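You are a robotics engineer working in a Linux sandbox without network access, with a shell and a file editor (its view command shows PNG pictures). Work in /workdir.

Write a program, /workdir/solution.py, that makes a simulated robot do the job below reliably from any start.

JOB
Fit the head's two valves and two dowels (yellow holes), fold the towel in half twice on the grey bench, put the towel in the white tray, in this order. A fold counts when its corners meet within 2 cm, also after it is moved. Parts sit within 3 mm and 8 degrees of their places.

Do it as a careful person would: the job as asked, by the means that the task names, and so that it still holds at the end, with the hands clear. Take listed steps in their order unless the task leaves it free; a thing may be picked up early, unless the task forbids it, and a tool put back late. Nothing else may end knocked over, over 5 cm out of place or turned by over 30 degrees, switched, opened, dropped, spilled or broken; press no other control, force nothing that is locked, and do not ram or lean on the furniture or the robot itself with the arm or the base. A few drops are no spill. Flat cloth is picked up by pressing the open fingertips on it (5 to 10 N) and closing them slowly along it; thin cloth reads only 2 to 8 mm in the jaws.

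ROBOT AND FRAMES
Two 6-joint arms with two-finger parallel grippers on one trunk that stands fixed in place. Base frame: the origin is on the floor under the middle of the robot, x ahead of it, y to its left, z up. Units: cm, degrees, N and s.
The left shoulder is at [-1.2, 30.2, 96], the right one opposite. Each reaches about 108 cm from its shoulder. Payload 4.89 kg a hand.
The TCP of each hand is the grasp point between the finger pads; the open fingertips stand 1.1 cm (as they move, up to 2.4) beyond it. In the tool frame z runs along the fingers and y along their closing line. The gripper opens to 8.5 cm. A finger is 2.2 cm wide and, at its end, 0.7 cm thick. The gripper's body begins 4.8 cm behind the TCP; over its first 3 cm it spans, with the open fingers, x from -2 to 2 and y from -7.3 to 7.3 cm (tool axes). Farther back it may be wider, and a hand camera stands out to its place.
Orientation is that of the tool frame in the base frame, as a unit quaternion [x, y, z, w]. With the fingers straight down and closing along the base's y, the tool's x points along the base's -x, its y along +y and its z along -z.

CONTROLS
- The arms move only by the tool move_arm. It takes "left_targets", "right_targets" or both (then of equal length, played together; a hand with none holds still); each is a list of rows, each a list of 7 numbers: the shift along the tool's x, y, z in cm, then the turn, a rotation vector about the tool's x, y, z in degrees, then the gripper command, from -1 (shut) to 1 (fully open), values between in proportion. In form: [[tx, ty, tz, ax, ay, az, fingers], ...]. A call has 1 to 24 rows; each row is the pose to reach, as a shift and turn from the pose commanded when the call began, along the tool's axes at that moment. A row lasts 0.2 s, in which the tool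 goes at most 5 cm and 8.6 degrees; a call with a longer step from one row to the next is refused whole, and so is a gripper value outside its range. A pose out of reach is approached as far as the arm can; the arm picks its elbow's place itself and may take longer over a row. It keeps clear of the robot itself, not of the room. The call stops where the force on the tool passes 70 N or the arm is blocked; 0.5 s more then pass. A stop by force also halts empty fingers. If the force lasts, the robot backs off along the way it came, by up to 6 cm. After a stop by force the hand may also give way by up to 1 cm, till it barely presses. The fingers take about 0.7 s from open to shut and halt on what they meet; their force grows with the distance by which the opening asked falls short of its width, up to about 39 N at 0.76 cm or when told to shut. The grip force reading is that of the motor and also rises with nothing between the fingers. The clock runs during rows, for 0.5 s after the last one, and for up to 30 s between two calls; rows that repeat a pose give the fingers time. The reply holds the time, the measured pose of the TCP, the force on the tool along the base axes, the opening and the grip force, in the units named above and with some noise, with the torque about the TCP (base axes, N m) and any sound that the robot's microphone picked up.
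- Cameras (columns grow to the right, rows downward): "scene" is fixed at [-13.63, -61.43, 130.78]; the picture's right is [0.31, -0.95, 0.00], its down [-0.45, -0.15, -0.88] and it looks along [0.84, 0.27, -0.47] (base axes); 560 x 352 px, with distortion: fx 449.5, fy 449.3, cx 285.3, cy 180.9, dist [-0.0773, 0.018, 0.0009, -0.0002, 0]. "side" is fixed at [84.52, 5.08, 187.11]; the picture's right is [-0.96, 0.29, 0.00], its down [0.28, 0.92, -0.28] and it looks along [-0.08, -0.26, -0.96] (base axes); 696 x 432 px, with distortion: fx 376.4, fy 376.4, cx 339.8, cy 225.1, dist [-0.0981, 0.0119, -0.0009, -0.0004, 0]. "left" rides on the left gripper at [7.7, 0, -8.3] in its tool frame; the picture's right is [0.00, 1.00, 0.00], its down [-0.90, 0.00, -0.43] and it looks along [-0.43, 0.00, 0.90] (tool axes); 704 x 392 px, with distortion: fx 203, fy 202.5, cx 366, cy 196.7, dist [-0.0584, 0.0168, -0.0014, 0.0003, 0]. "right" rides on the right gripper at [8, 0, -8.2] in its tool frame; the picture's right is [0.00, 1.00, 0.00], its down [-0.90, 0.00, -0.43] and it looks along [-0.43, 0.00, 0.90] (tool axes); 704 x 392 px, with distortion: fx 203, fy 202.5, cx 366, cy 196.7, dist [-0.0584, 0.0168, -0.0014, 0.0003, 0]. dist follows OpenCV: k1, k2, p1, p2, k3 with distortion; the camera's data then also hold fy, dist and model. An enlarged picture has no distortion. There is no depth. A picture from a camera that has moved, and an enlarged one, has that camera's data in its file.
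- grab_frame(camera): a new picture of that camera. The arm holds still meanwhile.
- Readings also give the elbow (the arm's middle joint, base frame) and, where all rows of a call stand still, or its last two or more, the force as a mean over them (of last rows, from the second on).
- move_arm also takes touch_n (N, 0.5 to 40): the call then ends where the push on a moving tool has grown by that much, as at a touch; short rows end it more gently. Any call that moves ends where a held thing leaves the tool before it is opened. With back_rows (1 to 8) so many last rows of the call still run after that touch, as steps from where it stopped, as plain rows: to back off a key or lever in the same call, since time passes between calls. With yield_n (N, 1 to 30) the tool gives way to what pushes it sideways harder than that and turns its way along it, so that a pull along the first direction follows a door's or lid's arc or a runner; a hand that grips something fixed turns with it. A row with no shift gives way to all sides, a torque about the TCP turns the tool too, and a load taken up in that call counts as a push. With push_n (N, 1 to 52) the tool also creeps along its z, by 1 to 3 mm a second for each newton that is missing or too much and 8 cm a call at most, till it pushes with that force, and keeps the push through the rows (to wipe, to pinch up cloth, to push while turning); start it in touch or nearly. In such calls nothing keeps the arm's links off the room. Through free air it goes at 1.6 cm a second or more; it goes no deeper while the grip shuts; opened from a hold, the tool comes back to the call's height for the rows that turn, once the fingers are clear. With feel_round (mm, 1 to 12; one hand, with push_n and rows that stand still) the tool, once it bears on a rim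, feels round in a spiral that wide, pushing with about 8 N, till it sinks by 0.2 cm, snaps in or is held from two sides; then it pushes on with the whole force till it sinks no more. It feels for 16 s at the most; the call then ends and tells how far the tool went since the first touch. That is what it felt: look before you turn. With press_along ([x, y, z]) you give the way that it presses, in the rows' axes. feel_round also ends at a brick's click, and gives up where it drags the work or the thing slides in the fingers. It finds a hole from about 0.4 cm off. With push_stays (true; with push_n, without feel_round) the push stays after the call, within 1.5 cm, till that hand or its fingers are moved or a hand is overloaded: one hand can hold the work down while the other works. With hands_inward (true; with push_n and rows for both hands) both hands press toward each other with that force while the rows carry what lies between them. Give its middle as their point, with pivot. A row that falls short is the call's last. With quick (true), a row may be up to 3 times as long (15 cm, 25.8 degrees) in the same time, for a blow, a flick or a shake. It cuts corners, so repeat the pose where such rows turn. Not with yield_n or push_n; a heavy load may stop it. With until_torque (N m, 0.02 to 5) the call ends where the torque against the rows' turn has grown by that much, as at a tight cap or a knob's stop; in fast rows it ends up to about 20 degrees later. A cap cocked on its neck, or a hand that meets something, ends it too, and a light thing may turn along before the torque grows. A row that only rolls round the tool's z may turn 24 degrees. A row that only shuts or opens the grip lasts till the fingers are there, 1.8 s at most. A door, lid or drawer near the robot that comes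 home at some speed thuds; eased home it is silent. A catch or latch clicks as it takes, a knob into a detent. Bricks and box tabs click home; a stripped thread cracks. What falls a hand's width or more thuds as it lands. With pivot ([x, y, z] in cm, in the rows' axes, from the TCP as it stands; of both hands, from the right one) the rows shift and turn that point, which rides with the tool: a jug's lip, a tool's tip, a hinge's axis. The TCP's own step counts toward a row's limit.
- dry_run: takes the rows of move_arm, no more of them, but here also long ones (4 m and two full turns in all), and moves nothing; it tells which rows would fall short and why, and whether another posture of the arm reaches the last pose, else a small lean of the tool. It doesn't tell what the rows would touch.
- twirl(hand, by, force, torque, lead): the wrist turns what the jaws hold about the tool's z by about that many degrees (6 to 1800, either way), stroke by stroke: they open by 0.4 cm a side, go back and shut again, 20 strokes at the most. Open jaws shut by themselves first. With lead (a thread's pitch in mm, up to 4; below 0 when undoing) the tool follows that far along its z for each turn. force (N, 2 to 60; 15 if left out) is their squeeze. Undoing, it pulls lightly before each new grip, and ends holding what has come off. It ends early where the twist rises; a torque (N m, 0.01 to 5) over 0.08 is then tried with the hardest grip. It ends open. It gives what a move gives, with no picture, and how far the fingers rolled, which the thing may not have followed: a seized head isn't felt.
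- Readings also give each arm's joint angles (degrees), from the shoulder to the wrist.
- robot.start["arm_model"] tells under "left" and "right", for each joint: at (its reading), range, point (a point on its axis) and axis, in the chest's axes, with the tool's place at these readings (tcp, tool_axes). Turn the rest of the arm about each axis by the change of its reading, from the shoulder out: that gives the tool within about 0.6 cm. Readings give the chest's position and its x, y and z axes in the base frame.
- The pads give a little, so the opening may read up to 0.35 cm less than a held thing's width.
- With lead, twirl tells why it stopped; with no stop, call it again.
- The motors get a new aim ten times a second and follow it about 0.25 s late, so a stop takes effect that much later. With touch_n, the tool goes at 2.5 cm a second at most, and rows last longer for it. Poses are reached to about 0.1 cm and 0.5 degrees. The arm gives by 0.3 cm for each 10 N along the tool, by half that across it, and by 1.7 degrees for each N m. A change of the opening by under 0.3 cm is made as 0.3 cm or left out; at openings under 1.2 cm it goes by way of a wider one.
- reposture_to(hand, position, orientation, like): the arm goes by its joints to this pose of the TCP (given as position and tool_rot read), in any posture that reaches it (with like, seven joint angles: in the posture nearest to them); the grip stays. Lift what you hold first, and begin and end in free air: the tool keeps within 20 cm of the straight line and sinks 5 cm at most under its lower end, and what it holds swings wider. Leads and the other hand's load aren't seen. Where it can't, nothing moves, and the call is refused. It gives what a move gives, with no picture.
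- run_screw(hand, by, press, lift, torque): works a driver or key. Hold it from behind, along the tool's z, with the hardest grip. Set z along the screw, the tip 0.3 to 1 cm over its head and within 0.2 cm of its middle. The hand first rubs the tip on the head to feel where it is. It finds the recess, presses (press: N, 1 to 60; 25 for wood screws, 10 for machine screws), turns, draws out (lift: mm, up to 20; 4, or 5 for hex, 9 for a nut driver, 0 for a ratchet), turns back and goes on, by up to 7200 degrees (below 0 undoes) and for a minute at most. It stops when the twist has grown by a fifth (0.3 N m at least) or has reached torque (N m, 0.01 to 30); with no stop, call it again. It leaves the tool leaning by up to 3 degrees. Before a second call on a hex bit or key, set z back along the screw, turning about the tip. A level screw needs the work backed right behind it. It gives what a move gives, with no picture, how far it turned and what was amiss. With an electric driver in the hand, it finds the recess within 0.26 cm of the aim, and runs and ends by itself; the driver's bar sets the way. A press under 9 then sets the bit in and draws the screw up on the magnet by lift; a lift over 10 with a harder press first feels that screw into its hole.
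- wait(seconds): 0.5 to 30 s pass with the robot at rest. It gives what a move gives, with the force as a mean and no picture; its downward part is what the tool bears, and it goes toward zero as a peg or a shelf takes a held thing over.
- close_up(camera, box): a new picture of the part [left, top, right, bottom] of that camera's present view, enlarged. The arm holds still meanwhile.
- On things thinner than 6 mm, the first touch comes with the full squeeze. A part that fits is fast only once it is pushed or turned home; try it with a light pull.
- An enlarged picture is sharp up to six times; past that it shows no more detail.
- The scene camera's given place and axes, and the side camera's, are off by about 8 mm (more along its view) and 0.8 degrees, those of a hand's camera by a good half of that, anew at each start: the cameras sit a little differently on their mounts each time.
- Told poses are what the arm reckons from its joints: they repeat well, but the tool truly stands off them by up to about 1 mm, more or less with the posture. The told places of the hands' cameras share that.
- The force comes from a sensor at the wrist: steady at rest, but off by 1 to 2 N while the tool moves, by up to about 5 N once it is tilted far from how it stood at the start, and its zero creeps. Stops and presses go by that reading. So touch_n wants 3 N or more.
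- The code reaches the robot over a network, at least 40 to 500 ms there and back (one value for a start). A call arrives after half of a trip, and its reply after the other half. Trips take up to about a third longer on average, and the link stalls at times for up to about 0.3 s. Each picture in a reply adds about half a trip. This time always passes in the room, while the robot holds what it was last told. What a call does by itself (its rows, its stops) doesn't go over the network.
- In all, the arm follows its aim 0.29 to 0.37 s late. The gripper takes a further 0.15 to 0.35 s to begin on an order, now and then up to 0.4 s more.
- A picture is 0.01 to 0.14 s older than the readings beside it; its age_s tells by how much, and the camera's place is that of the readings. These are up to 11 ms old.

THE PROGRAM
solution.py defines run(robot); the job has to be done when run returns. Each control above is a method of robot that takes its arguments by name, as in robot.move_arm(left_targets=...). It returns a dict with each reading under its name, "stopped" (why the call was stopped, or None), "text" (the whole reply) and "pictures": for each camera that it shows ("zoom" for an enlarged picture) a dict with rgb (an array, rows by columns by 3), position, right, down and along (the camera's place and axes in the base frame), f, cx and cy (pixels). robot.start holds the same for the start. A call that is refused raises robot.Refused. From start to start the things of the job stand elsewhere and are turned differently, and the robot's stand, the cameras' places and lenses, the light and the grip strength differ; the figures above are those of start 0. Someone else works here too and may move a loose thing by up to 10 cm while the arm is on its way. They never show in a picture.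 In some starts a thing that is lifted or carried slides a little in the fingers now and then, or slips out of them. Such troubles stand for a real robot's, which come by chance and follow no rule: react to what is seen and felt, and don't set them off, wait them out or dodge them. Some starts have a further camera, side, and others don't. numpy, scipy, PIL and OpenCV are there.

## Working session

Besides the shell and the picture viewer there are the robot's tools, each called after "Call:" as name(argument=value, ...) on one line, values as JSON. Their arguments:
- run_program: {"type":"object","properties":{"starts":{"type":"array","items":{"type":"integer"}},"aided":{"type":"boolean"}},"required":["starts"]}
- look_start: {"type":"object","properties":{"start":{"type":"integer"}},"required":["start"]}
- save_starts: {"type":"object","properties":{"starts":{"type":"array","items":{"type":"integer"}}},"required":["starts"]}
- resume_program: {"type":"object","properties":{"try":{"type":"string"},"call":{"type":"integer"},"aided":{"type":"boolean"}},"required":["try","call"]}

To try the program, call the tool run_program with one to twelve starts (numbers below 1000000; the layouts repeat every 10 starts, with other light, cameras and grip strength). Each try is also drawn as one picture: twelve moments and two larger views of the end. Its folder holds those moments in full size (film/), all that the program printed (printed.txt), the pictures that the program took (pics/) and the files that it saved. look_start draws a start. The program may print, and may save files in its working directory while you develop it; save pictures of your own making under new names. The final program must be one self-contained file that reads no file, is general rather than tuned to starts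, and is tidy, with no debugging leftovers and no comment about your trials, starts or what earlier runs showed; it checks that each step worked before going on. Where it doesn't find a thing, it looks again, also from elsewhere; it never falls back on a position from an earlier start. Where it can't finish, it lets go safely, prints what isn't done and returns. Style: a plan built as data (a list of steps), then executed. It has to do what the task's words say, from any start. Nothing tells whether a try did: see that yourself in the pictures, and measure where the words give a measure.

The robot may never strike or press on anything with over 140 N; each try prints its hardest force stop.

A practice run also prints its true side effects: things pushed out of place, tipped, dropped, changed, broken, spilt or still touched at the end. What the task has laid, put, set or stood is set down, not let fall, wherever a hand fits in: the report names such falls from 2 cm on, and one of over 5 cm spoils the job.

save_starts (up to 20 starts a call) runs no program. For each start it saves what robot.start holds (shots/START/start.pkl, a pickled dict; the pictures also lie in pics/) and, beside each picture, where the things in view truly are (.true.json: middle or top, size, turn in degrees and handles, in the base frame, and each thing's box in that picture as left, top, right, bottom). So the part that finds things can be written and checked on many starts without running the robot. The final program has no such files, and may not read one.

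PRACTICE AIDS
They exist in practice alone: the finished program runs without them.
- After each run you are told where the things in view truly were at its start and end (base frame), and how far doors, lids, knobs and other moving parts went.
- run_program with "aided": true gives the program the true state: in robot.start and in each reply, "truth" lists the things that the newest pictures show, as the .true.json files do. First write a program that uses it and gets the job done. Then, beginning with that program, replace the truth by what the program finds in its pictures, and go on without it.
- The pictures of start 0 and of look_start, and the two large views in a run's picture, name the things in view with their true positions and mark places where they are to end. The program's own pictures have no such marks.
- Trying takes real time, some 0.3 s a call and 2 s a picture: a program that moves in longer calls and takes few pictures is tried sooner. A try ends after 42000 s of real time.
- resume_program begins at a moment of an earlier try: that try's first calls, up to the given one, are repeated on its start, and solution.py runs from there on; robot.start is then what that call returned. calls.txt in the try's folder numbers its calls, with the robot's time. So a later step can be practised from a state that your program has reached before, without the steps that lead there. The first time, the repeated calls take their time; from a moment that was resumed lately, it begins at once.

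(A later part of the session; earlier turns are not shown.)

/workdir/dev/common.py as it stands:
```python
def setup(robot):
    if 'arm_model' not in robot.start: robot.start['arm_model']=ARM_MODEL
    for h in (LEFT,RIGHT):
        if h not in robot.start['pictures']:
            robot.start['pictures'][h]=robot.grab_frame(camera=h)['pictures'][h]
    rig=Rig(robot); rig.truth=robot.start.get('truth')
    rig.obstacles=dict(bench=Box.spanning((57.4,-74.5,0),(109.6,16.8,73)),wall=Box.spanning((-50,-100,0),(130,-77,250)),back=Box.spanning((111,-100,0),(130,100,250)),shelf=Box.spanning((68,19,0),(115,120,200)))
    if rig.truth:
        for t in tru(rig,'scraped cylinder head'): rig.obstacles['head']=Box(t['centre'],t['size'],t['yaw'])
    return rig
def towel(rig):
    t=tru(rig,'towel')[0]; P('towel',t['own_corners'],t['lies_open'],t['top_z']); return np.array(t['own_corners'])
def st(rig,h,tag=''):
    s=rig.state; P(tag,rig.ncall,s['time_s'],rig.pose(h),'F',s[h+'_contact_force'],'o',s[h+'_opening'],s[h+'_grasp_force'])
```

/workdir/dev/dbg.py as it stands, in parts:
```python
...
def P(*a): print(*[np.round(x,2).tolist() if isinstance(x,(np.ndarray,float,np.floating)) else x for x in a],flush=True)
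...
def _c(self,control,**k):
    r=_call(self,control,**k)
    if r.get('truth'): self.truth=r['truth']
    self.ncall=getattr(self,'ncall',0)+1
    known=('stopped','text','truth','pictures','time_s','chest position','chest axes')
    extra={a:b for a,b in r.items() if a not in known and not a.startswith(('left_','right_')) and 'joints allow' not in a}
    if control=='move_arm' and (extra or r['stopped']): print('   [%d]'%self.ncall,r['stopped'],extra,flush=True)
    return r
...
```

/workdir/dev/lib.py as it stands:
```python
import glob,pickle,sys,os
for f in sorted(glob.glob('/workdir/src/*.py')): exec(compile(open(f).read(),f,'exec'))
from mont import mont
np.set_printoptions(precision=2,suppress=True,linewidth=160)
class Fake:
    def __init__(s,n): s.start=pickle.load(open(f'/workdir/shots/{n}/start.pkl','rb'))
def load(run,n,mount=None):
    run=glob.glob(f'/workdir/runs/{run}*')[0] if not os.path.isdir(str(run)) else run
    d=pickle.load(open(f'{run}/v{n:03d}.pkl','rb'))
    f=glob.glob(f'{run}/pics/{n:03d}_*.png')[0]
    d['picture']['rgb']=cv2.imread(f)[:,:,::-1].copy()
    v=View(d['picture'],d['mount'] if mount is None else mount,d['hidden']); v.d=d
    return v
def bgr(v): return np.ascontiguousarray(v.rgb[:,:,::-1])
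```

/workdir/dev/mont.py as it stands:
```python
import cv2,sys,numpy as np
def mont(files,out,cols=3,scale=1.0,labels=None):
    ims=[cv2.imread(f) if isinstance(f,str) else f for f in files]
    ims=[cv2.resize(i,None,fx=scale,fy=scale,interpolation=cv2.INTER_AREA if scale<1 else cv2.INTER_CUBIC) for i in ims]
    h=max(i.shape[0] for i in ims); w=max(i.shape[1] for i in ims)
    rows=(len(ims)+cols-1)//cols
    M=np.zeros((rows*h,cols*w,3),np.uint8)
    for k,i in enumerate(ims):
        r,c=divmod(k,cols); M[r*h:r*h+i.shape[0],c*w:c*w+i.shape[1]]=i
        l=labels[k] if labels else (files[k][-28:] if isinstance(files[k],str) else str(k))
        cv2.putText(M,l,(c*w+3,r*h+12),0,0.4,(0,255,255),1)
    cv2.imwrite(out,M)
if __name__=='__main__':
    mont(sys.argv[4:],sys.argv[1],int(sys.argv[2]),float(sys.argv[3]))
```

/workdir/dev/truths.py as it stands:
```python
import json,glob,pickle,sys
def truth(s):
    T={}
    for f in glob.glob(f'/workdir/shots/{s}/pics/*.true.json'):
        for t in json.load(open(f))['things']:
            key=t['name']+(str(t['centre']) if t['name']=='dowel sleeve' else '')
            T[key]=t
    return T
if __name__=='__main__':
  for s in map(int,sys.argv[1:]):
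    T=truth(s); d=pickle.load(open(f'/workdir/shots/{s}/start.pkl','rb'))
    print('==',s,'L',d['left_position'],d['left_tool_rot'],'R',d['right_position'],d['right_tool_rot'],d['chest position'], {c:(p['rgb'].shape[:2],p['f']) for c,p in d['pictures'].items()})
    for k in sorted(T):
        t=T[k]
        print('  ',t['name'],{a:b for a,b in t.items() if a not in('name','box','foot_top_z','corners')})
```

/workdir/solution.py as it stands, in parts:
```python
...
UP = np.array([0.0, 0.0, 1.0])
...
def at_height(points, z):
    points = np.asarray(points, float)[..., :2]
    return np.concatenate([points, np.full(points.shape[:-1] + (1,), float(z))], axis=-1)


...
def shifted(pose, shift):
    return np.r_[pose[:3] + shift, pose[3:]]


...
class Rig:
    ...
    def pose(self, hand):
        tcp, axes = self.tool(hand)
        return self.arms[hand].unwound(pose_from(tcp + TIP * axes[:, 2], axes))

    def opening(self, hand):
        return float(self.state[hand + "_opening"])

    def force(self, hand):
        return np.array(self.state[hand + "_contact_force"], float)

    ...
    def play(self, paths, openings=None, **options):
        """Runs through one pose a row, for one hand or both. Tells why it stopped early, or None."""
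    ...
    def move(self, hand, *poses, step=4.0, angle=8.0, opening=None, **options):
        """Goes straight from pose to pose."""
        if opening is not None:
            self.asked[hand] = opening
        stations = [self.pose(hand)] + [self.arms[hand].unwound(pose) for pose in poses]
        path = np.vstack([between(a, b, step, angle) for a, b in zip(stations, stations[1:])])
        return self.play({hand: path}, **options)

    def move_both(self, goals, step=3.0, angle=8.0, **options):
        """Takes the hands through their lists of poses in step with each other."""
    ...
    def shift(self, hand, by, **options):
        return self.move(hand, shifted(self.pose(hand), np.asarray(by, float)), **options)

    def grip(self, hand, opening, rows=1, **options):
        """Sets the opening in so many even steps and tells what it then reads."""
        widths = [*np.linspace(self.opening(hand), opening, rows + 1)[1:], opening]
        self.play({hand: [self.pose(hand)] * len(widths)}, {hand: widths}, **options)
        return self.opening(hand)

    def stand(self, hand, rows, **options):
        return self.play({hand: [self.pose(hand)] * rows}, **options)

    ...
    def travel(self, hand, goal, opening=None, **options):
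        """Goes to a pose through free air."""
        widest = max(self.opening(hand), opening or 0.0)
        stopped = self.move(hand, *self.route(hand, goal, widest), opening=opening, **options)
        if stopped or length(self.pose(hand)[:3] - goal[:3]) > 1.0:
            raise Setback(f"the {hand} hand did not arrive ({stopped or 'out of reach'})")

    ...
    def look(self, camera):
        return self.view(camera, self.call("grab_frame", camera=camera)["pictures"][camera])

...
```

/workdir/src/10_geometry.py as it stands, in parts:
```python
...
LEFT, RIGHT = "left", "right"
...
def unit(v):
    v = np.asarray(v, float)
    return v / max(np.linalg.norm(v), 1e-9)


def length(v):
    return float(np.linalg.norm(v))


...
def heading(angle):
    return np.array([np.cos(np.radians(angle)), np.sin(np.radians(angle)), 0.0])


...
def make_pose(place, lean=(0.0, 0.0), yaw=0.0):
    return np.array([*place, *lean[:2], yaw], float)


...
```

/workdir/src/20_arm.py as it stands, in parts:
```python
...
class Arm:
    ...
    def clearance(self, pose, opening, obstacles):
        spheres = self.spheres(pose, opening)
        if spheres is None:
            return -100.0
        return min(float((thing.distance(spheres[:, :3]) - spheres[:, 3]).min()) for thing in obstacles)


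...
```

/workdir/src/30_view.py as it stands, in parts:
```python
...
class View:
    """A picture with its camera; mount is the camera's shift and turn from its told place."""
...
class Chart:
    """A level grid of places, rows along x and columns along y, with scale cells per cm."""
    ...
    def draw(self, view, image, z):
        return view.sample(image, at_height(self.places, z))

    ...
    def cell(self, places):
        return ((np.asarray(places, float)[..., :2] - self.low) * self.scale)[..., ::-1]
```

Call:
run_program(starts=[3], aided=true)

```text
start 3: the program crashed; ended at 30 s after 11 calls; force stops 0; side effects: shop towel is still touched; picture: runs/004_start3/film.png
truly, at the start (base frame, cm): scraped cylinder head middle [72.7, -37.9, 78.0], turned -70.0 degrees; big lapped valve middle [72.6, -72.2, 73.8], turned -55.0 degrees; small lapped valve middle [71.4, -58.5, 73.7], turned 133.0 degrees; dowel sleeve middle [61.5, -53.4, 77.6], turned -90.0 degrees; dowel sleeve middle [61.5, -56.8, 77.6], turned -90.0 degrees; towel middle [77.8, -14.3, 74.7], its own corners [[75.9, -19.8, 73.1], [87.4, -20.1, 76.1], [87.9, -2.1, 73.5], [63.0, -10.3, 73.1]], 34% lying open; grey bench top [83.5, -28.8, 73.0], turned -90.0 degrees; white tray top [95.7, -53.8, 73.4], turned -90.0 degrees; valve block middle [66.3, -55.1, 75.2], turned -90.0 degrees
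truly, at the end (base frame, cm): scraped cylinder head middle [72.7, -37.9, 78.0], turned -70.0 degrees; big lapped valve middle [72.6, -72.2, 73.8], turned -55.0 degrees; small lapped valve middle [71.4, -58.5, 73.7], turned 133.0 degrees; dowel sleeve middle [61.5, -53.4, 77.6], turned -90.0 degrees; dowel sleeve middle [61.5, -56.8, 77.6], turned -90.0 degrees; towel middle [72.6, -8.1, 97.0], its own corners [[72.0, -5.4, 83.7], [76.9, -12.2, 73.4], [76.8, -4.7, 95.1], [71.6, -7.6, 119.0]], 13% lying open; grey bench top [83.5, -28.8, 73.0], turned -90.0 degrees; white tray top [95.7, -53.8, 73.4], turned -90.0 degrees
towel [[75.9, -19.8, 73.1], [87.4, -20.1, 76.1], [87.9, -2.1, 73.5], [63.0, -10.3, 73.1]] 0.34 78.8
   [5] stopped in row 8 (right hand): the force on the tool changed by as much as was asked; the commanded pose now lies on the row's line, as far along as the tool got {'stopped in row 8 (right hand)': "the force on the tool changed by as much as was asked; the commanded pose now lies on the row's line, as far along as the tool got"}
touch 5 9.6 [65.54, -10.97, 73.06, 0.18, 0.14, 75.05] F [-0.1, -0.1, 1.7] o 4.0 0.2
push 6 11.0 [65.57, -10.96, 73.03, 0.18, 0.14, 75.05] F [-1.3, -0.6, 6.9] o 4.0 1.0
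shut 7 23.9 [65.58, -10.98, 73.22, 0.43, 0.19, 75.05] F [0.3, 0.4, 6.8] o 0.29 7.9
58.08
towel [[75.9, -19.8, 73.1], [87.5, -20.1, 76.0], [87.9, -1.8, 73.4], [64.6, -10.5, 73.0]] 0.35 78.8
lift 9 25.7 [65.49, -10.96, 77.87, 0.32, -0.04, 75.05] F [0.0, -0.4, -0.4] o 0.29 8.0
towel [[75.9, -19.8, 73.1], [87.6, -19.9, 76.0], [87.4, -1.3, 73.4], [64.9, -10.4, 76.9]] 0.35 78.8
up 11 29.5 [72.12, -8.16, 120.02, -0.14, 0.18, 75.05] F [-0.1, -0.3, -0.3] o 0.29 8.0
78.73
Traceback (most recent call last):
  File "solution.py", line 521, in run
    rig.travel(LEFT,rig.facing(LEFT,np.array([72,-8,98]),40,60*heading(-35),145))
    ~~~~~~~~~~^^^^^^^^^^^^^^^^^^^^^^^^^^^^^^^^^^^^^^^^^^^^^^^^^^^^^^^^^^^^^^^^^^^
  File "solution.py", line 424, in travel
    stopped = self.move(hand, *self.route(hand, goal, widest), opening=opening, **options)
                               ~~~~~~~~~~^^^^^^^^^^^^^^^^^^^^
  File "solution.py", line 396, in route
    raise Setback(f"the {hand} hand has no room at {np.round(goal[:3])}")
<run_path>.Setback: the left hand has no room at [ 58.   2. 119.]
```

```bash
cd /workdir; R=runs/004_start3; python3 dev/mont.py /tmp/m.png 2 1 $R/pics/*zoom.png $R/film/11*.png; cat $R/calls.txt
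```

```text
1 2.5 s move_arm
2 6.2 s move_arm
3 6.2 s close_up
4 7.4 s move_arm
5 9.6 s move_arm
6 11.0 s move_arm
7 23.9 s move_arm
8 24.0 s close_up
9 25.7 s move_arm
10 25.8 s close_up
11 29.5 s move_arm
```

View /tmp/m.png

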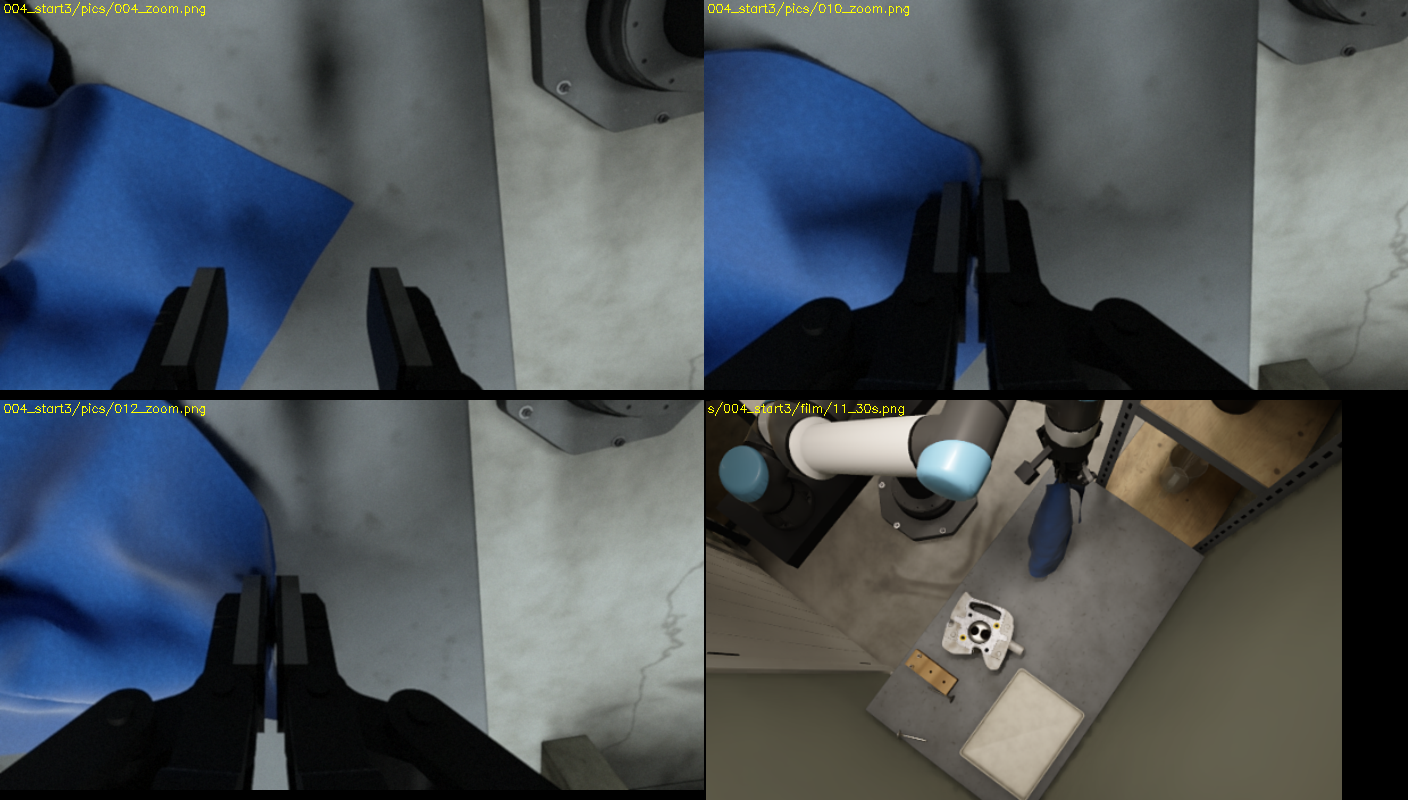

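```bash
cd /workdir/dev; python3 - <<'E'
import re
s=open('lib.py').read()
s=s.replace("""    f=glob.glob(f'{run}/pics/{n:03d}_*.png')[0]
""","""    vs=sorted(glob.glob(f'{run}/v[0-9]*.pkl'),key=lambda f:int(f.split('/v')[-1][:-4])); ps=sorted([f for f in glob.glob(f'{run}/pics/*.png')],key=lambda f:int(os.path.basename(f).split('_')[0]))
    f=ps[len(ps)-len(vs)+vs.index(f'{run}/v{n:03d}.pkl')]
""")
s+='''def views(run):
    run=glob.glob(f'/workdir/runs/{run}*')[0]
    return sorted(int(f.split('/v')[-1][:-4]) for f in glob.glob(f'{run}/v[0-9]*.pkl'))
'''
open('lib.py','w').write(s)
E
python3 - <<'E'
from lib import *
exec(open('common.py').read())
rig=setup(Fake(0))
for h in (LEFT,RIGHT):
  for z in (73.3,108):
    print(h,z,'rows x, cols y=-25..15: min lean/dir')
    for x in range(55,106,5):
        row=[]
        for y in range(-25,16,5):
            best='   -   '
            for l in range(0,70,5):
                c=[(rig.clearance(h,make_pose((x,y,z),l*heading(a),0),3,('bench',LEFT,RIGHT)),a) for a in range(-60,91,15)]
                c=[k for k in c if k[0]>2]
                if c: best='%2d/%4d'%(l,np.mean([k[1] for k in c]) if l else 0); break
            row.append(best)
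        print('%3d'%x,' '.join(row))
from truths import truth
ims=[]
for s in range(10):
    best=None
    for k in (s,s+10):
        d=Fake(k).start
        for c,p in d['pictures'].items():
            if c in('scene','side'):
                v=View(p); t=np.array(truth(k)['towel']['centre']); r=t-v.place
                q=p['f']/length(r)*(-unit(r)[2])**3
                if best is None or q>best[0]: best=(q,v,truth(k)['towel'])
    _,v,t=best; ch=Chart(np.array(t['centre'])-18,np.array(t['centre'])+18,8)
    im=ch.draw(v,bgr(v),74)
    for i,c in enumerate(t['own_corners']): 
        u=ch.cell(c).astype(int); cv2.circle(im,tuple(u),2,(0,0,255)); cv2.putText(im,str(i),tuple(u),0,0.4,(0,255,255))
    ims.append(im)
mont(ims,'/tmp/m.png',5)
E
```

```text
left 73.3 rows x, cols y=-25..15: min lean/dir
 55  0/   0  0/   0  0/   0  0/   0  0/   0  0/   0  0/   0  0/   0  0/   0
 60  0/   0  0/   0  0/   0  0/   0  0/   0  0/   0  0/   0  0/   0  0/   0
 65  0/   0  0/   0  0/   0  0/   0  0/   0  5/   0  5/   0  0/   0 10/  30
 70  5/ -22  0/   0  0/   0  0/   0  5/  52 15/  37 15/ -15 15/  22 35/  60
 75 15/ -30  5/ -22  0/   0  0/   0  5/  60 15/  75 25/  37 25/  15 45/  45
 80 20/ -45 15/ -30  5/ -30  0/   0 10/  52 20/  67 30/  75 40/  75 55/  75
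 85 35/ -45 25/ -37 15/ -37 10/   0 15/  37 25/  52 35/  60 45/  60 65/  67
 90 50/ -45 35/ -37 25/ -30 20/   0 25/  30 30/  45 40/  60 55/  60    -   
 95    -       -    45/ -15 40/   0 35/  15 40/  30 60/  30    -       -   
100    -       -       -       -       -       -       -       -       -   
105    -       -       -       -       -       -       -       -       -   
left 108 rows x, cols y=-25..15: min lean/dir
 55  5/ -22  0/   0  0/   0  0/   0  0/   0  0/   0  0/   0  0/   0  0/   0
 60 10/ -37  5/ -15  0/   0  0/   0  0/   0  0/   0  0/   0  0/   0  0/   0
 65 15/ -45 10/ -30  5/  -7  0/   0  0/   0  5/   0  5/   0  0/   0 10/  30
 70 20/ -45 15/ -37 10/ -30  5/ -15  5/  52 15/  37 15/ -15 15/  22 35/  60
 75 30/ -45 20/ -45 15/ -37 10/ -30 10/  22 15/  60 25/  20 25/  15 45/  45
 80 35/ -45 30/ -45 25/ -30 20/  -7 15/  15 20/  45 30/  60 45/  37 55/  75
 85 45/ -37 40/ -30 30/ -30 25/ -15 30/  15 30/  30 35/  45 45/  60 65/  60
 90 60/ -37 50/ -30 40/ -30 35/ -15 40/  15 40/  30 50/  37 60/  45    -   
 95    -    65/ -30 55/ -15 55/   0 55/   7 55/  15 60/  30    -       -   
100    -       -       -       -       -       -       -       -       -   
105    -       -       -       -       -       -       -       -       -   
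right 73.3 rows x, cols y=-25..15: min lean/dir
 55  0/   0  0/   0  0/   0  0/   0  0/   0  0/   0  0/   0  0/   0  0/   0
 60  0/   0  0/   0  0/   0  0/   0  0/   0  0/   0  0/   0  0/   0  0/   0
 65  0/   0  0/   0  0/   0  0/   0  0/   0  0/   0  0/   0  0/   0 10/  30
 70  0/   0  0/   0  0/   0  0/   0  0/   0  0/   0  0/   0  5/  67 30/  90
 75  0/   0  0/   0  0/   0  0/   0  0/   0  0/   0  0/   0  5/  67 30/  90
 80  0/   0  0/   0  0/   0  0/   0  0/   0  0/   0  0/   0  5/  67 30/  90
 85  0/   0  0/   0  0/   0  0/   0  0/   0  0/   0  5/  22 10/  52 30/  90
 90  0/   0  0/   0  0/   0  0/   0  5/  15 10/  22 15/  22 20/  37 35/  67
 95  0/   0  5/  15  5/  15 10/  22 15/  22 20/  30 25/  30 30/  37 45/  45
100 10/   7 15/  15 15/  15 20/  22 25/  22 30/  22 40/  30 50/  30    -   
105 25/   7 25/  15 30/  15 35/  15 40/  22 55/  30    -       -       -   
right 108 rows x, cols y=-25..15: min lean/dir
 55  0/   0  0/   0  0/   0  0/   0  0/   0  0/   0  0/   0  0/   0  0/   0
 60  0/   0  0/   0  0/   0  0/   0  0/   0  0/   0  0/   0  0/   0  0/   0
 65  0/   0  0/   0  0/   0  0/   0  0/   0  0/   0  0/   0  0/   0 10/  30
 70  0/   0  0/   0  0/   0  0/   0  0/   0  0/   0  0/   0  5/  67 30/  90
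 75  0/   0  0/   0  0/   0  0/   0  0/   0  0/   0  5/  30 10/  45 30/  90
 80  0/   0  0/   0  0/   0  0/   0  5/  22 10/  30 15/  30 20/  37 35/  75
 85  0/   0  5/  15  5/  15 10/  22 10/  22 15/  30 20/  30 25/  30 35/  60
 90 10/   7 10/   7 15/  15 15/  22 20/  22 25/  22 30/  30 35/  30 45/  52
 95 20/  15 20/   7 25/  15 25/  15 30/  22 35/  22 40/  30 45/  30 55/  45
100 30/   7 30/  15 30/  15 35/  22 40/  22 45/  30 50/  22 60/  30    -   
105 40/   7 40/  15 45/  15 45/  15 55/  22 60/  22    -       -       -   
```

View /tmp/m.png

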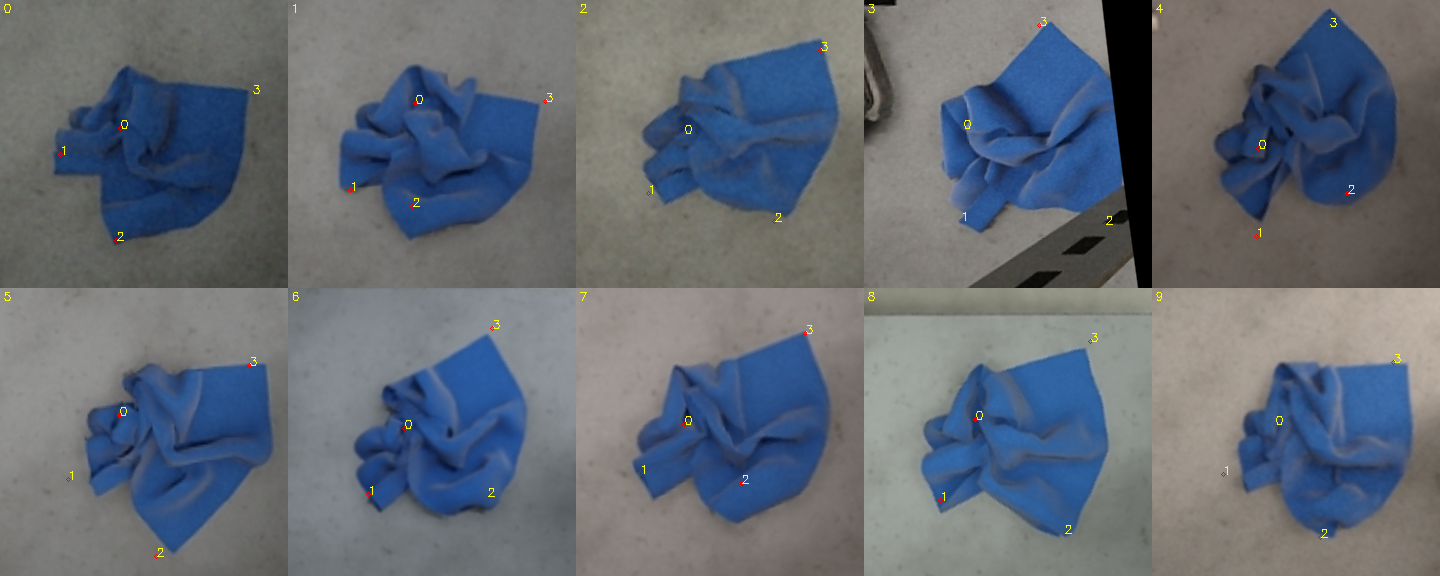

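```bash
cd /workdir; cat >> dev/common.py <<'E'
def pinch0(rig,h,at,yaw,lean=(0,0),o=4,rows=3,push=7):
    g=make_pose(at_height(at,74),lean,yaw)
    rig.travel(h,shifted(g,3*UP),opening=o)
    rig.move(h,g,shifted(g,-1.5*UP),step=0.4,touch_n=4); st(rig,h,'touch')
    rig.stand(h,3,push_n=push); st(rig,h,'push')
    rig.grip(h,0,rows,push_n=push); st(rig,h,'shut')
    rig.shift(h,2*UP,step=1); st(rig,h,'lift')
E
cat > dev/e4.py <<'E'
def run(robot):
    t0=time.time()
    rig=setup(robot); C=towel(rig)
    # closing across the short edge
    pinch0(rig,RIGHT,C[2]+2.8*heading(-127),-8,8*heading(25))
    pinch0(rig,LEFT,C[3]+2.8*heading(4),49)
    towel(rig)
    rig.move_both({LEFT:[make_pose((62,-5,95),(0,0),20),make_pose((70,2,118),(15,10),-40)],RIGHT:[make_pose((86,-8,95),(15,5),-10),make_pose((87,-15,118),(30,5),-45)]})
    st(rig,LEFT); st(rig,RIGHT)
    rig.look('scene'); towel(rig)
    lean={LEFT:(35,20),RIGHT:(30,0)}
    def pair(x,z,w=24,y=-8,k=1): return {LEFT:make_pose((x,y+w/2,z),np.array(lean[LEFT])*k,-90),RIGHT:make_pose((x,y-w/2,z),np.array(lean[RIGHT])*k,-90)}
    def go(*ps,**o):
        for p in ps: P([rig.clearance(h,p[h],0,(LEFT,RIGHT,'bench')) for h in p])
        rig.move_both({h:[p[h] for p in ps] for h in (LEFT,RIGHT)},**o); st(rig,LEFT); st(rig,RIGHT)
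    go(pair(80,117)); rig.look('scene'); rig.look('side'); towel(rig)
    for w in (25,26,27):
        go(pair(80,117,w)); towel(rig)
        if abs(rig.force(LEFT)[1]-rig.force(RIGHT)[1])>4: break
    rig.look('scene')
    go(pair(44,78,w,k=0.5),step=2); rig.look('scene'); rig.look('side'); rig.look(LEFT); rig.look(RIGHT); towel(rig); P(time.time()-t0)
E
cat src/[0-4]*.py dev/dbg.py dev/common.py dev/e4.py > solution.py
```

```text
(no output)
```

Call:
run_program(starts=[3], aided=true)

```text
start 3: the program crashed; ended at 12 s after 5 calls; force stops 0; side effects: none; picture: runs/005_start3/film.png
truly, at the start (base frame, cm): scraped cylinder head middle [72.7, -37.9, 78.0], turned -70.0 degrees; big lapped valve middle [72.6, -72.2, 73.8], turned -55.0 degrees; small lapped valve middle [71.4, -58.5, 73.7], turned 133.0 degrees; dowel sleeve middle [61.5, -53.4, 77.6], turned -90.0 degrees; dowel sleeve middle [61.5, -56.8, 77.6], turned -90.0 degrees; towel middle [77.8, -14.3, 74.7], its own corners [[75.9, -19.8, 73.1], [87.4, -20.1, 76.1], [87.9, -2.1, 73.5], [63.0, -10.3, 73.1]], 34% lying open; grey bench top [83.5, -28.8, 73.0], turned -90.0 degrees; white tray top [95.7, -53.8, 73.4], turned -90.0 degrees; valve block middle [66.3, -55.1, 75.2], turned -90.0 degrees
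truly, at the end (base frame, cm): scraped cylinder head middle [72.7, -37.9, 78.0], turned -70.0 degrees; big lapped valve middle [72.6, -72.2, 73.8], turned -55.0 degrees; small lapped valve middle [71.4, -58.5, 73.7], turned 133.0 degrees; dowel sleeve middle [61.5, -53.4, 77.6], turned -90.0 degrees; dowel sleeve middle [61.5, -56.8, 77.6], turned -90.0 degrees; towel middle [77.9, -14.0, 74.6], its own corners [[75.9, -19.8, 73.1], [88.6, -18.7, 76.1], [88.0, 0.0, 73.3], [62.9, -10.5, 73.1]], 36% lying open; grey bench top [83.5, -28.8, 73.0], turned -90.0 degrees; white tray top [95.7, -53.8, 73.4], turned -90.0 degrees; measuring jug middle [89.6, 37.7, 67.1], turned -91.0 degrees
towel [[75.9, -19.8, 73.1], [87.4, -20.1, 76.1], [87.9, -2.1, 73.5], [63.0, -10.3, 73.1]] 0.34 78.8
   [2] stopped in row 12 (right hand): the force on the tool changed by as much as was asked; the commanded pose now lies on the row's line, as far along as the tool got {'stopped in row 12 (right hand)': "the force on the tool changed by as much as was asked; the commanded pose now lies on the row's line, as far along as the tool got"}
touch 2 7.5 [86.24, -4.36, 73.34, 7.46, 3.16, -7.93] F [0.0, -0.3, 0.9] o 4.04 0.5
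push 3 8.8 [86.3, -4.31, 73.33, 7.45, 3.05, -7.93] F [-1.0, -1.0, 5.9] o 4.04 0.5
shut 4 11.1 [86.34, -4.3, 73.35, 7.6, 3.37, -8.05] F [-1.5, -0.5, 5.7] o 0.0 24.5
lift 5 12.2 [86.32, -4.31, 74.99, 7.6, 3.37, -8.05] F [-0.4, -0.2, -0.2] o 0.0 24.8
Traceback (most recent call last):
  File "solution.py", line 518, in run
    pinch0(rig,LEFT,C[3]+2.8*heading(4),49)
    ~~~~~~^^^^^^^^^^^^^^^^^^^^^^^^^^^^^^^^^
  File "solution.py", line 508, in pinch0
    rig.travel(h,shifted(g,3*UP),opening=o)
    ~~~~~~~~~~^^^^^^^^^^^^^^^^^^^^^^^^^^^^^
  File "solution.py", line 424, in travel
    stopped = self.move(hand, *self.route(hand, goal, widest), opening=opening, **options)
                               ~~~~~~~~~~^^^^^^^^^^^^^^^^^^^^
  File "solution.py", line 396, in route
    raise Setback(f"the {hand} hand has no room at {np.round(goal[:3])}")
<run_path>.Setback: the left hand has no room at [ 66. -10.  77.]
```

```bash
cd /workdir; python3 - <<'E'
s=open('dev/dbg.py').read()
s=s.replace("and 'joints allow' not in a}","and 'joints allow' not in a and not a.startswith('stopped')}")
s=s.replace("if control=='move_arm' and (extra or r['stopped']):","if control=='move_arm' and (extra or (r['stopped'] and 'as much as was asked' not in r['stopped'])):")
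open('dev/dbg.py','w').write(s)
s=open('dev/e4.py').read()
s=s.replace("-8,8*heading(25))","-8,8*heading(-8),rows=4)").replace("pinch0(rig,LEFT,C[3]+2.8*heading(4),49)","rig.move(RIGHT,make_pose((88,-9,77),(3,0),-8))\n    pinch0(rig,LEFT,towel(rig)[3]+2.8*heading(4),0,20*heading(0),rows=4)")
s=s.replace("make_pose((62,-5,95),(0,0),20)","make_pose((64,-3,95),(15,0),0)").replace("(86,-8,95)","(86,-12,95)")
open('dev/e4.py','w').write(s)
E
cat src/[0-4]*.py dev/dbg.py dev/common.py dev/e4.py > solution.py
```

```text
(no output)
```

Call:
run_program(starts=[3], aided=true)

```text
start 3: the program ran to its end; ended at 53 s after 26 calls; force stops 0; side effects: shop towel is still touched; picture: runs/006_start3/film.png
truly, at the start (base frame, cm): scraped cylinder head middle [72.7, -37.9, 78.0], turned -70.0 degrees; big lapped valve middle [72.6, -72.2, 73.8], turned -55.0 degrees; small lapped valve middle [71.4, -58.5, 73.7], turned 133.0 degrees; dowel sleeve middle [61.5, -53.4, 77.6], turned -90.0 degrees; dowel sleeve middle [61.5, -56.8, 77.6], turned -90.0 degrees; towel middle [77.8, -14.3, 74.7], its own corners [[75.9, -19.8, 73.1], [87.4, -20.1, 76.1], [87.9, -2.1, 73.5], [63.0, -10.3, 73.1]], 34% lying open; grey bench top [83.5, -28.8, 73.0], turned -90.0 degrees; white tray top [95.7, -53.8, 73.4], turned -90.0 degrees; valve block middle [66.3, -55.1, 75.2], turned -90.0 degrees
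truly, at the end (base frame, cm): scraped cylinder head middle [72.7, -37.9, 78.0], turned -70.0 degrees; big lapped valve middle [72.6, -72.2, 73.8], turned -55.0 degrees; small lapped valve middle [71.4, -58.5, 73.7], turned 133.0 degrees; dowel sleeve middle [61.5, -53.4, 77.6], turned -90.0 degrees; dowel sleeve middle [61.5, -56.8, 77.6], turned -90.0 degrees; towel middle [56.0, -8.3, 72.9], its own corners [[74.8, 6.0, 73.1], [74.5, -23.2, 73.1], [45.1, -22.2, 77.5], [44.2, 7.6, 79.1]], 77% lying open; grey bench top [83.5, -28.8, 73.0], turned -90.0 degrees; white tray top [95.7, -53.8, 73.4], turned -90.0 degrees; valve block middle [66.3, -55.1, 75.2], turned -90.0 degrees
towel [[75.9, -19.8, 73.1], [87.4, -20.1, 76.1], [87.9, -2.1, 73.5], [63.0, -10.3, 73.1]] 0.34 78.8
touch 3 11.8 [86.22, -4.33, 73.21, 7.96, -1.25, -8.05] F [-0.1, -0.5, 0.6] o 4.0 0.1
push 4 13.1 [86.27, -4.3, 73.19, 7.97, -1.14, -8.05] F [-1.2, -1.1, 6.6] o 4.0 1.1
shut 5 20.8 [86.31, -4.33, 73.34, 8.19, -1.27, -8.05] F [-0.2, -2.0, 7.0] o 0.29 15.9
lift 6 21.9 [86.24, -4.36, 74.89, 8.07, -1.26, -8.05] F [0.1, -0.8, -0.7] o 0.24 15.4
towel [[75.9, -19.8, 73.1], [88.3, -19.6, 76.0], [89.5, -8.5, 75.4], [65.0, -4.6, 73.1]] 0.33 78.6
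touch 9 28.1 [67.85, -4.45, 73.23, 20.04, 0.02, 0.12] F [-0.9, 0.4, 0.7] o 4.0 0.0
push 10 29.4 [67.86, -4.46, 73.23, 20.04, 0.02, 0.12] F [-4.2, 0.2, 6.1] o 4.04 0.9
shut 11 36.7 [67.91, -4.41, 73.4, 20.39, -0.09, 0.12] F [0.5, 0.6, 5.2] o 0.29 10.7
lift 12 37.8 [67.87, -4.4, 75.1, 20.15, 0.02, 0.12] F [-0.9, -0.2, -0.6] o 0.2 7.7
towel [[75.9, -19.8, 73.1], [88.9, -18.7, 75.6], [89.5, -8.5, 75.5], [65.3, -4.3, 75.7]] 0.34 78.5
 13 41.8 [70.16, 1.98, 117.92, 14.7, 10.05, -40.24] F [-1.0, 0.0, -0.4] o 0.2 7.8
 13 41.8 [86.94, -15.0, 117.97, 29.88, 5.2, -44.95] F [-1.6, -1.6, -1.5] o 0.24 15.5
towel [[69.6, 3.4, 79.4], [86.8, -18.6, 80.7], [89.1, -15.3, 117.6], [68.2, 3.2, 119.1]] 0.09 119.3
[2.3004591992663004, 27.999999999999996]
 15 44.2 [80.02, 4.01, 117.02, 35.06, 20.01, -90.0] F [-2.0, -0.1, -0.5] o 0.2 7.0
 15 44.2 [79.98, -20.05, 117.04, 30.18, -0.02, -90.08] F [-1.4, -1.7, -1.7] o 0.29 15.3
towel [[78.4, 6.5, 79.2], [78.0, -21.3, 79.8], [81.6, -21.7, 116.7], [79.0, 5.7, 118.8]] 0.08 118.8
[1.948778950521593, 28.499999999999996]
 18 45.3 [79.95, 4.42, 117.05, 35.08, 19.89, -89.91] F [-2.0, -1.4, -0.4] o 0.2 8.1
 18 45.3 [80.05, -20.44, 117.01, 30.08, 0.08, -90.0] F [-1.3, 0.0, -1.9] o 0.29 15.7
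towel [[79.2, 6.5, 79.2], [78.1, -21.2, 79.8], [81.4, -21.7, 117.0], [79.0, 6.1, 118.8]] 0.07 118.8
[1.6146933072224794, 28.832244338770522]
 19 46.2 [80.01, 4.77, 116.92, 35.18, 19.55, -90.17] F [-2.3, -6.3, 0.1] o 0.2 7.4
 19 46.2 [79.96, -20.79, 116.96, 30.18, 0.35, -89.92] F [-1.6, 4.7, -1.7] o 0.24 15.5
towel [[81.5, 6.3, 79.1], [77.5, -20.9, 79.8], [81.0, -21.8, 117.2], [79.1, 6.5, 118.7]] 0.06 118.7
[24.847565467932483, 16.554388738220247]
 22 53.1 [44.06, 5.0, 78.11, 17.35, 10.0, -90.08] F [-1.0, -6.6, 0.2] o 0.2 8.1
 22 53.1 [44.01, -21.15, 78.1, 14.87, -0.06, -89.84] F [-0.3, 5.0, -0.5] o 0.29 15.2
towel [[74.8, 6.0, 73.1], [74.5, -23.2, 73.1], [45.1, -22.2, 77.5], [44.2, 7.6, 79.1]] 0.77 79.4
163.82
```

```bash
cd /workdir; R=runs/006_start3; python3 dev/mont.py /tmp/m.png 2 0.9 $(ls $R/pics/*.png | tail -7 | grep -v 006_)
```

```text
Traceback (most recent call last):
  File "/workdir/dev/mont.py", line 14, in <module>
    mont(sys.argv[4:],sys.argv[1],int(sys.argv[2]),float(sys.argv[3]))
    ~~~~^^^^^^^^^^^^^^^^^^^^^^^^^^^^^^^^^^^^^^^^^^^^^^^^^^^^^^^^^^^^^^
  File "/workdir/dev/mont.py", line 5, in mont
    h=max(i.shape[0] for i in ims); w=max(i.shape[1] for i in ims)
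ValueError: max() iterable argument is empty
```

View /tmp/m.png

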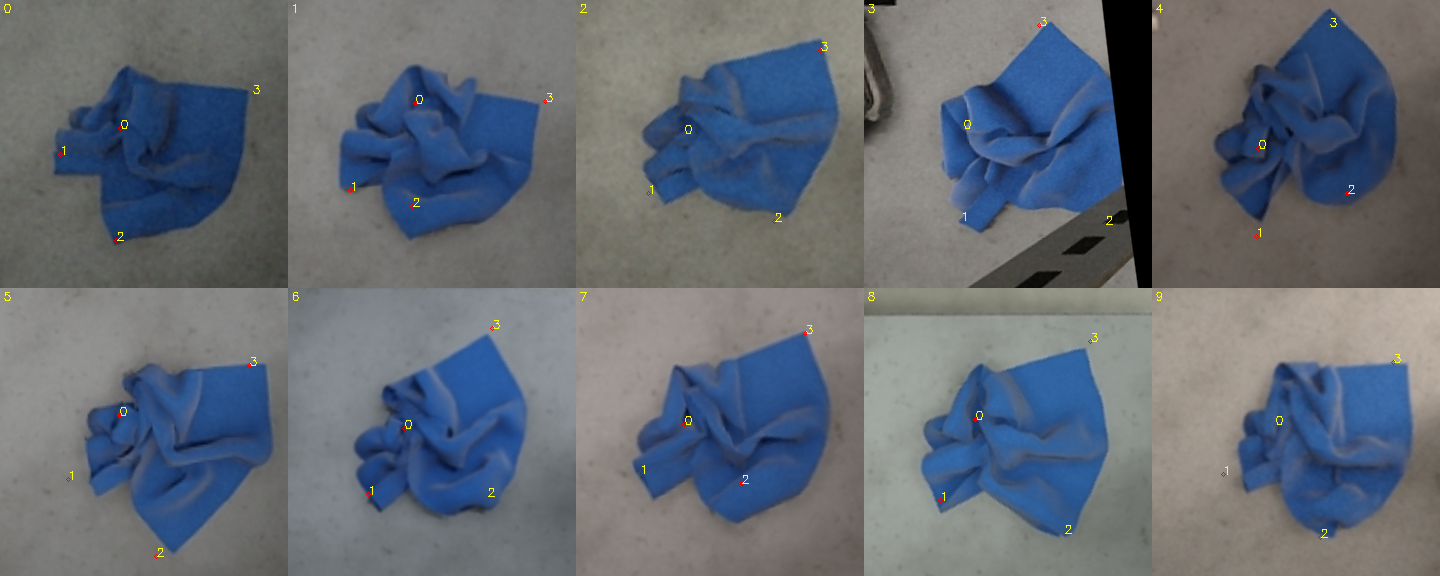

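```bash
cd /workdir; R=runs/006_start3; python3 dev/mont.py /tmp/m.png 2 0.8 $(ls $R/pics/*.png | tail -7 | sed -n '2p;3p;5p;7p')
```

```text
(no output)
```

View /tmp/m.png

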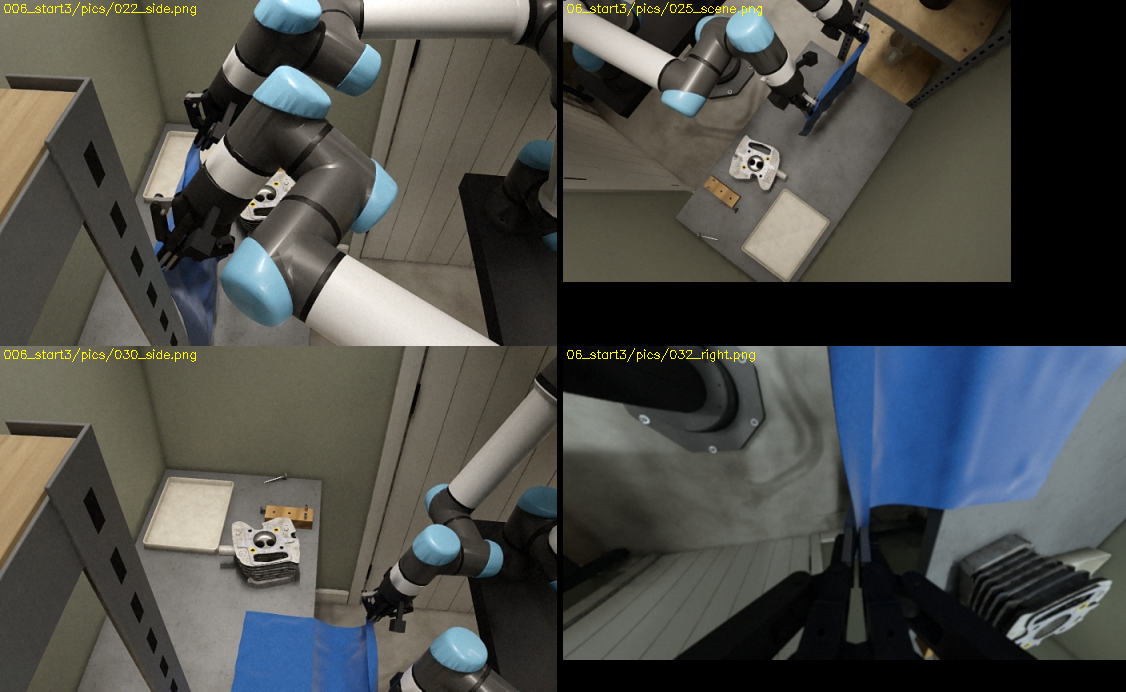

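```bash
cd /workdir; cat > dev/e5.py <<'E'
def run(robot):
    rig=setup(robot)
    rig.travel(LEFT,make_pose((40,40,100),(0,0),0))
    def probe(p,lean,yaw,d,tag):
        rig.travel(RIGHT,make_pose(p,lean,yaw),opening=0)
        s=rig.shift(RIGHT,d,step=0.5,touch_n=4); st(rig,RIGHT,tag+(' touch' if s else ' none'))
        rig.move(RIGHT,make_pose(p,lean,yaw))
    probe((72,15,100),(0,55),90,(0,9,0),'post side')
    probe((90,15,100),(25,55),90,(0,9,0),'shelf side')
    probe((64,22,100),(50,20),0,(9,0,0),'post front')
    probe((66,-73,95),(0,-45),90,(0,-9,0),'wall')
    probe((45,-71,95),(0,-45),90,(0,-9,0),'door')
    probe((60,-25,75),(0,0),0,(0,0,-4),'bench')
    probe((67,-55,80),(0,0),0,(0,0,-4),'block')
    probe((95,-53,78),(10,0),0,(0,0,-6),'tray')
    probe((76,-39,85),(0,0),0,(0,0,-4),'deck')
E
cat src/[0-4]*.py dev/dbg.py dev/common.py dev/e5.py > solution.py
```

```text
(no output)
```

Call:
run_program(starts=[3], aided=true)

```text
start 3: the program ran to its end; ended at 66 s after 29 calls; force stops 0; side effects: none; picture: runs/007_start3/film.png
truly, at the start (base frame, cm): scraped cylinder head middle [72.7, -37.9, 78.0], turned -70.0 degrees; big lapped valve middle [72.6, -72.2, 73.8], turned -55.0 degrees; small lapped valve middle [71.4, -58.5, 73.7], turned 133.0 degrees; dowel sleeve middle [61.5, -53.4, 77.6], turned -90.0 degrees; dowel sleeve middle [61.5, -56.8, 77.6], turned -90.0 degrees; towel middle [77.8, -14.3, 74.7], its own corners [[75.9, -19.8, 73.1], [87.4, -20.1, 76.1], [87.9, -2.1, 73.5], [63.0, -10.3, 73.1]], 34% lying open; grey bench top [83.5, -28.8, 73.0], turned -90.0 degrees; white tray top [95.7, -53.8, 73.4], turned -90.0 degrees; valve block middle [66.3, -55.1, 75.2], turned -90.0 degrees
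truly, at the end (base frame, cm): scraped cylinder head middle [72.7, -37.9, 78.0], turned -70.0 degrees; big lapped valve middle [72.6, -72.2, 73.8], turned -55.0 degrees; small lapped valve middle [71.4, -58.5, 73.7], turned 133.0 degrees; dowel sleeve middle [61.5, -53.4, 77.6], turned -90.0 degrees; dowel sleeve middle [61.5, -56.8, 77.6], turned -90.0 degrees; towel middle [77.8, -14.3, 74.7], its own corners [[75.9, -19.8, 73.1], [87.4, -20.1, 76.1], [87.9, -2.1, 73.5], [63.0, -10.3, 73.1]], 34% lying open; grey bench top [83.5, -28.8, 73.0], turned -90.0 degrees; white tray top [95.7, -53.8, 73.4], turned -90.0 degrees; valve block middle [66.3, -55.1, 75.2], turned -90.0 degrees; white tray middle [95.7, -53.8, 74.4], turned -90.0 degrees
post side touch 3 10.7 [71.93, 19.43, 99.98, 0.0, 54.72, 90.0] F [-3.2, -2.5, 5.2] o 0.0 24.5
shelf side none 6 17.9 [90.02, 23.99, 100.06, 24.81, 55.01, 90.47] F [-3.6, -1.8, 3.4] o 0.0 24.8
post front touch 9 26.1 [69.04, 22.04, 99.95, 50.04, 19.85, 0.0] F [-4.6, -3.5, -0.4] o 0.0 24.2
wall touch 13 35.1 [66.09, -74.23, 95.15, 0.0, -45.23, 90.0] F [0.4, -1.7, -3.3] o 0.0 24.6
door touch 16 40.2 [45.07, -74.25, 94.97, -0.07, -44.72, 89.82] F [0.5, -1.5, -2.9] o 0.0 24.6
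bench touch 19 47.5 [59.91, -25.02, 73.04, -0.11, -0.23, 0.11] F [-0.2, -0.4, 1.7] o 0.0 24.5
block touch 22 54.3 [66.99, -54.99, 76.63, -0.11, 0.34, 0.11] F [-0.3, -0.3, 1.3] o 0.0 23.8
tray touch 25 60.2 [94.95, -53.17, 73.65, 9.87, -0.13, -0.23] F [-0.2, -0.5, 1.0] o 0.0 24.8
deck touch 28 65.3 [75.96, -39.09, 83.03, 0.0, 0.34, 0.0] F [-0.3, 0.0, 1.3] o 0.0 24.1
```

```bash
cd /workdir
sed -i 's/(130,-77,250)/(130,-75,250)/; s/Box.spanning((111,-100,0)/Box.spanning((110,-100,0)/; s/(68,19,0)/(69.7,20,0)/' dev/common.py
cat >> dev/common.py <<'E'
def resumed(robot):
    rig=setup(robot)
    for h in (LEFT,RIGHT):
        if rig.opening(h)<1.0: rig.asked[h]=0.0
    return rig
def go(rig,*ps,**o):
    for p in ps: P('  clear',np.array([rig.clearance(h,p[h],0,(LEFT,RIGHT,'bench')) for h in p]))
    rig.move_both({h:[p[h] for p in ps] for h in (LEFT,RIGHT)},**o); st(rig,LEFT); st(rig,RIGHT)
E
cat > dev/e6.py <<'E'
def run(robot):
    t0=time.time()
    rig=resumed(robot)
    def pair(x,z,ll,lr,w=24.5,y=-8): return {LEFT:make_pose((x,y+w/2,z),ll,-90),RIGHT:make_pose((x,y-w/2,z),lr,-90)}
    go(rig,pair(84,112,(30,20),(25,0)),step=1.5)
    go(rig,pair(80,109,(30,20),(25,0)),pair(57,87,(0,20),(0,0)),step=1.5)
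    rig.look('side'); C=towel(rig)
    xf=(C[0,0]+C[1,0])/2; yf=(C[0,1]+C[1,1])/2
    go(rig,pair(xf-12,85,(0,25),(0,0),y=yf),pair(xf-2,75,(0,30),(0,0),y=yf),step=1.5)
    rig.look('side'); C=towel(rig); rig.look(RIGHT); rig.look(LEFT)
    go(rig,pair(xf-2,74.2,(0,30),(0,0),y=yf),step=1.5)
    rig.play({h:[rig.pose(h)]*2 for h in (LEFT,RIGHT)},{h:[3,3] for h in (LEFT,RIGHT)})
    rig.look(RIGHT); towel(rig)
    go(rig,pair(xf-1,84,(0,30),(0,0),y=yf),step=1.5)
    rig.look(RIGHT); towel(rig); rig.look(LEFT)
    P(time.time()-t0)
E
cat src/[0-4]*.py dev/dbg.py dev/common.py dev/e6.py > solution.py
```

```text
(no output)
```

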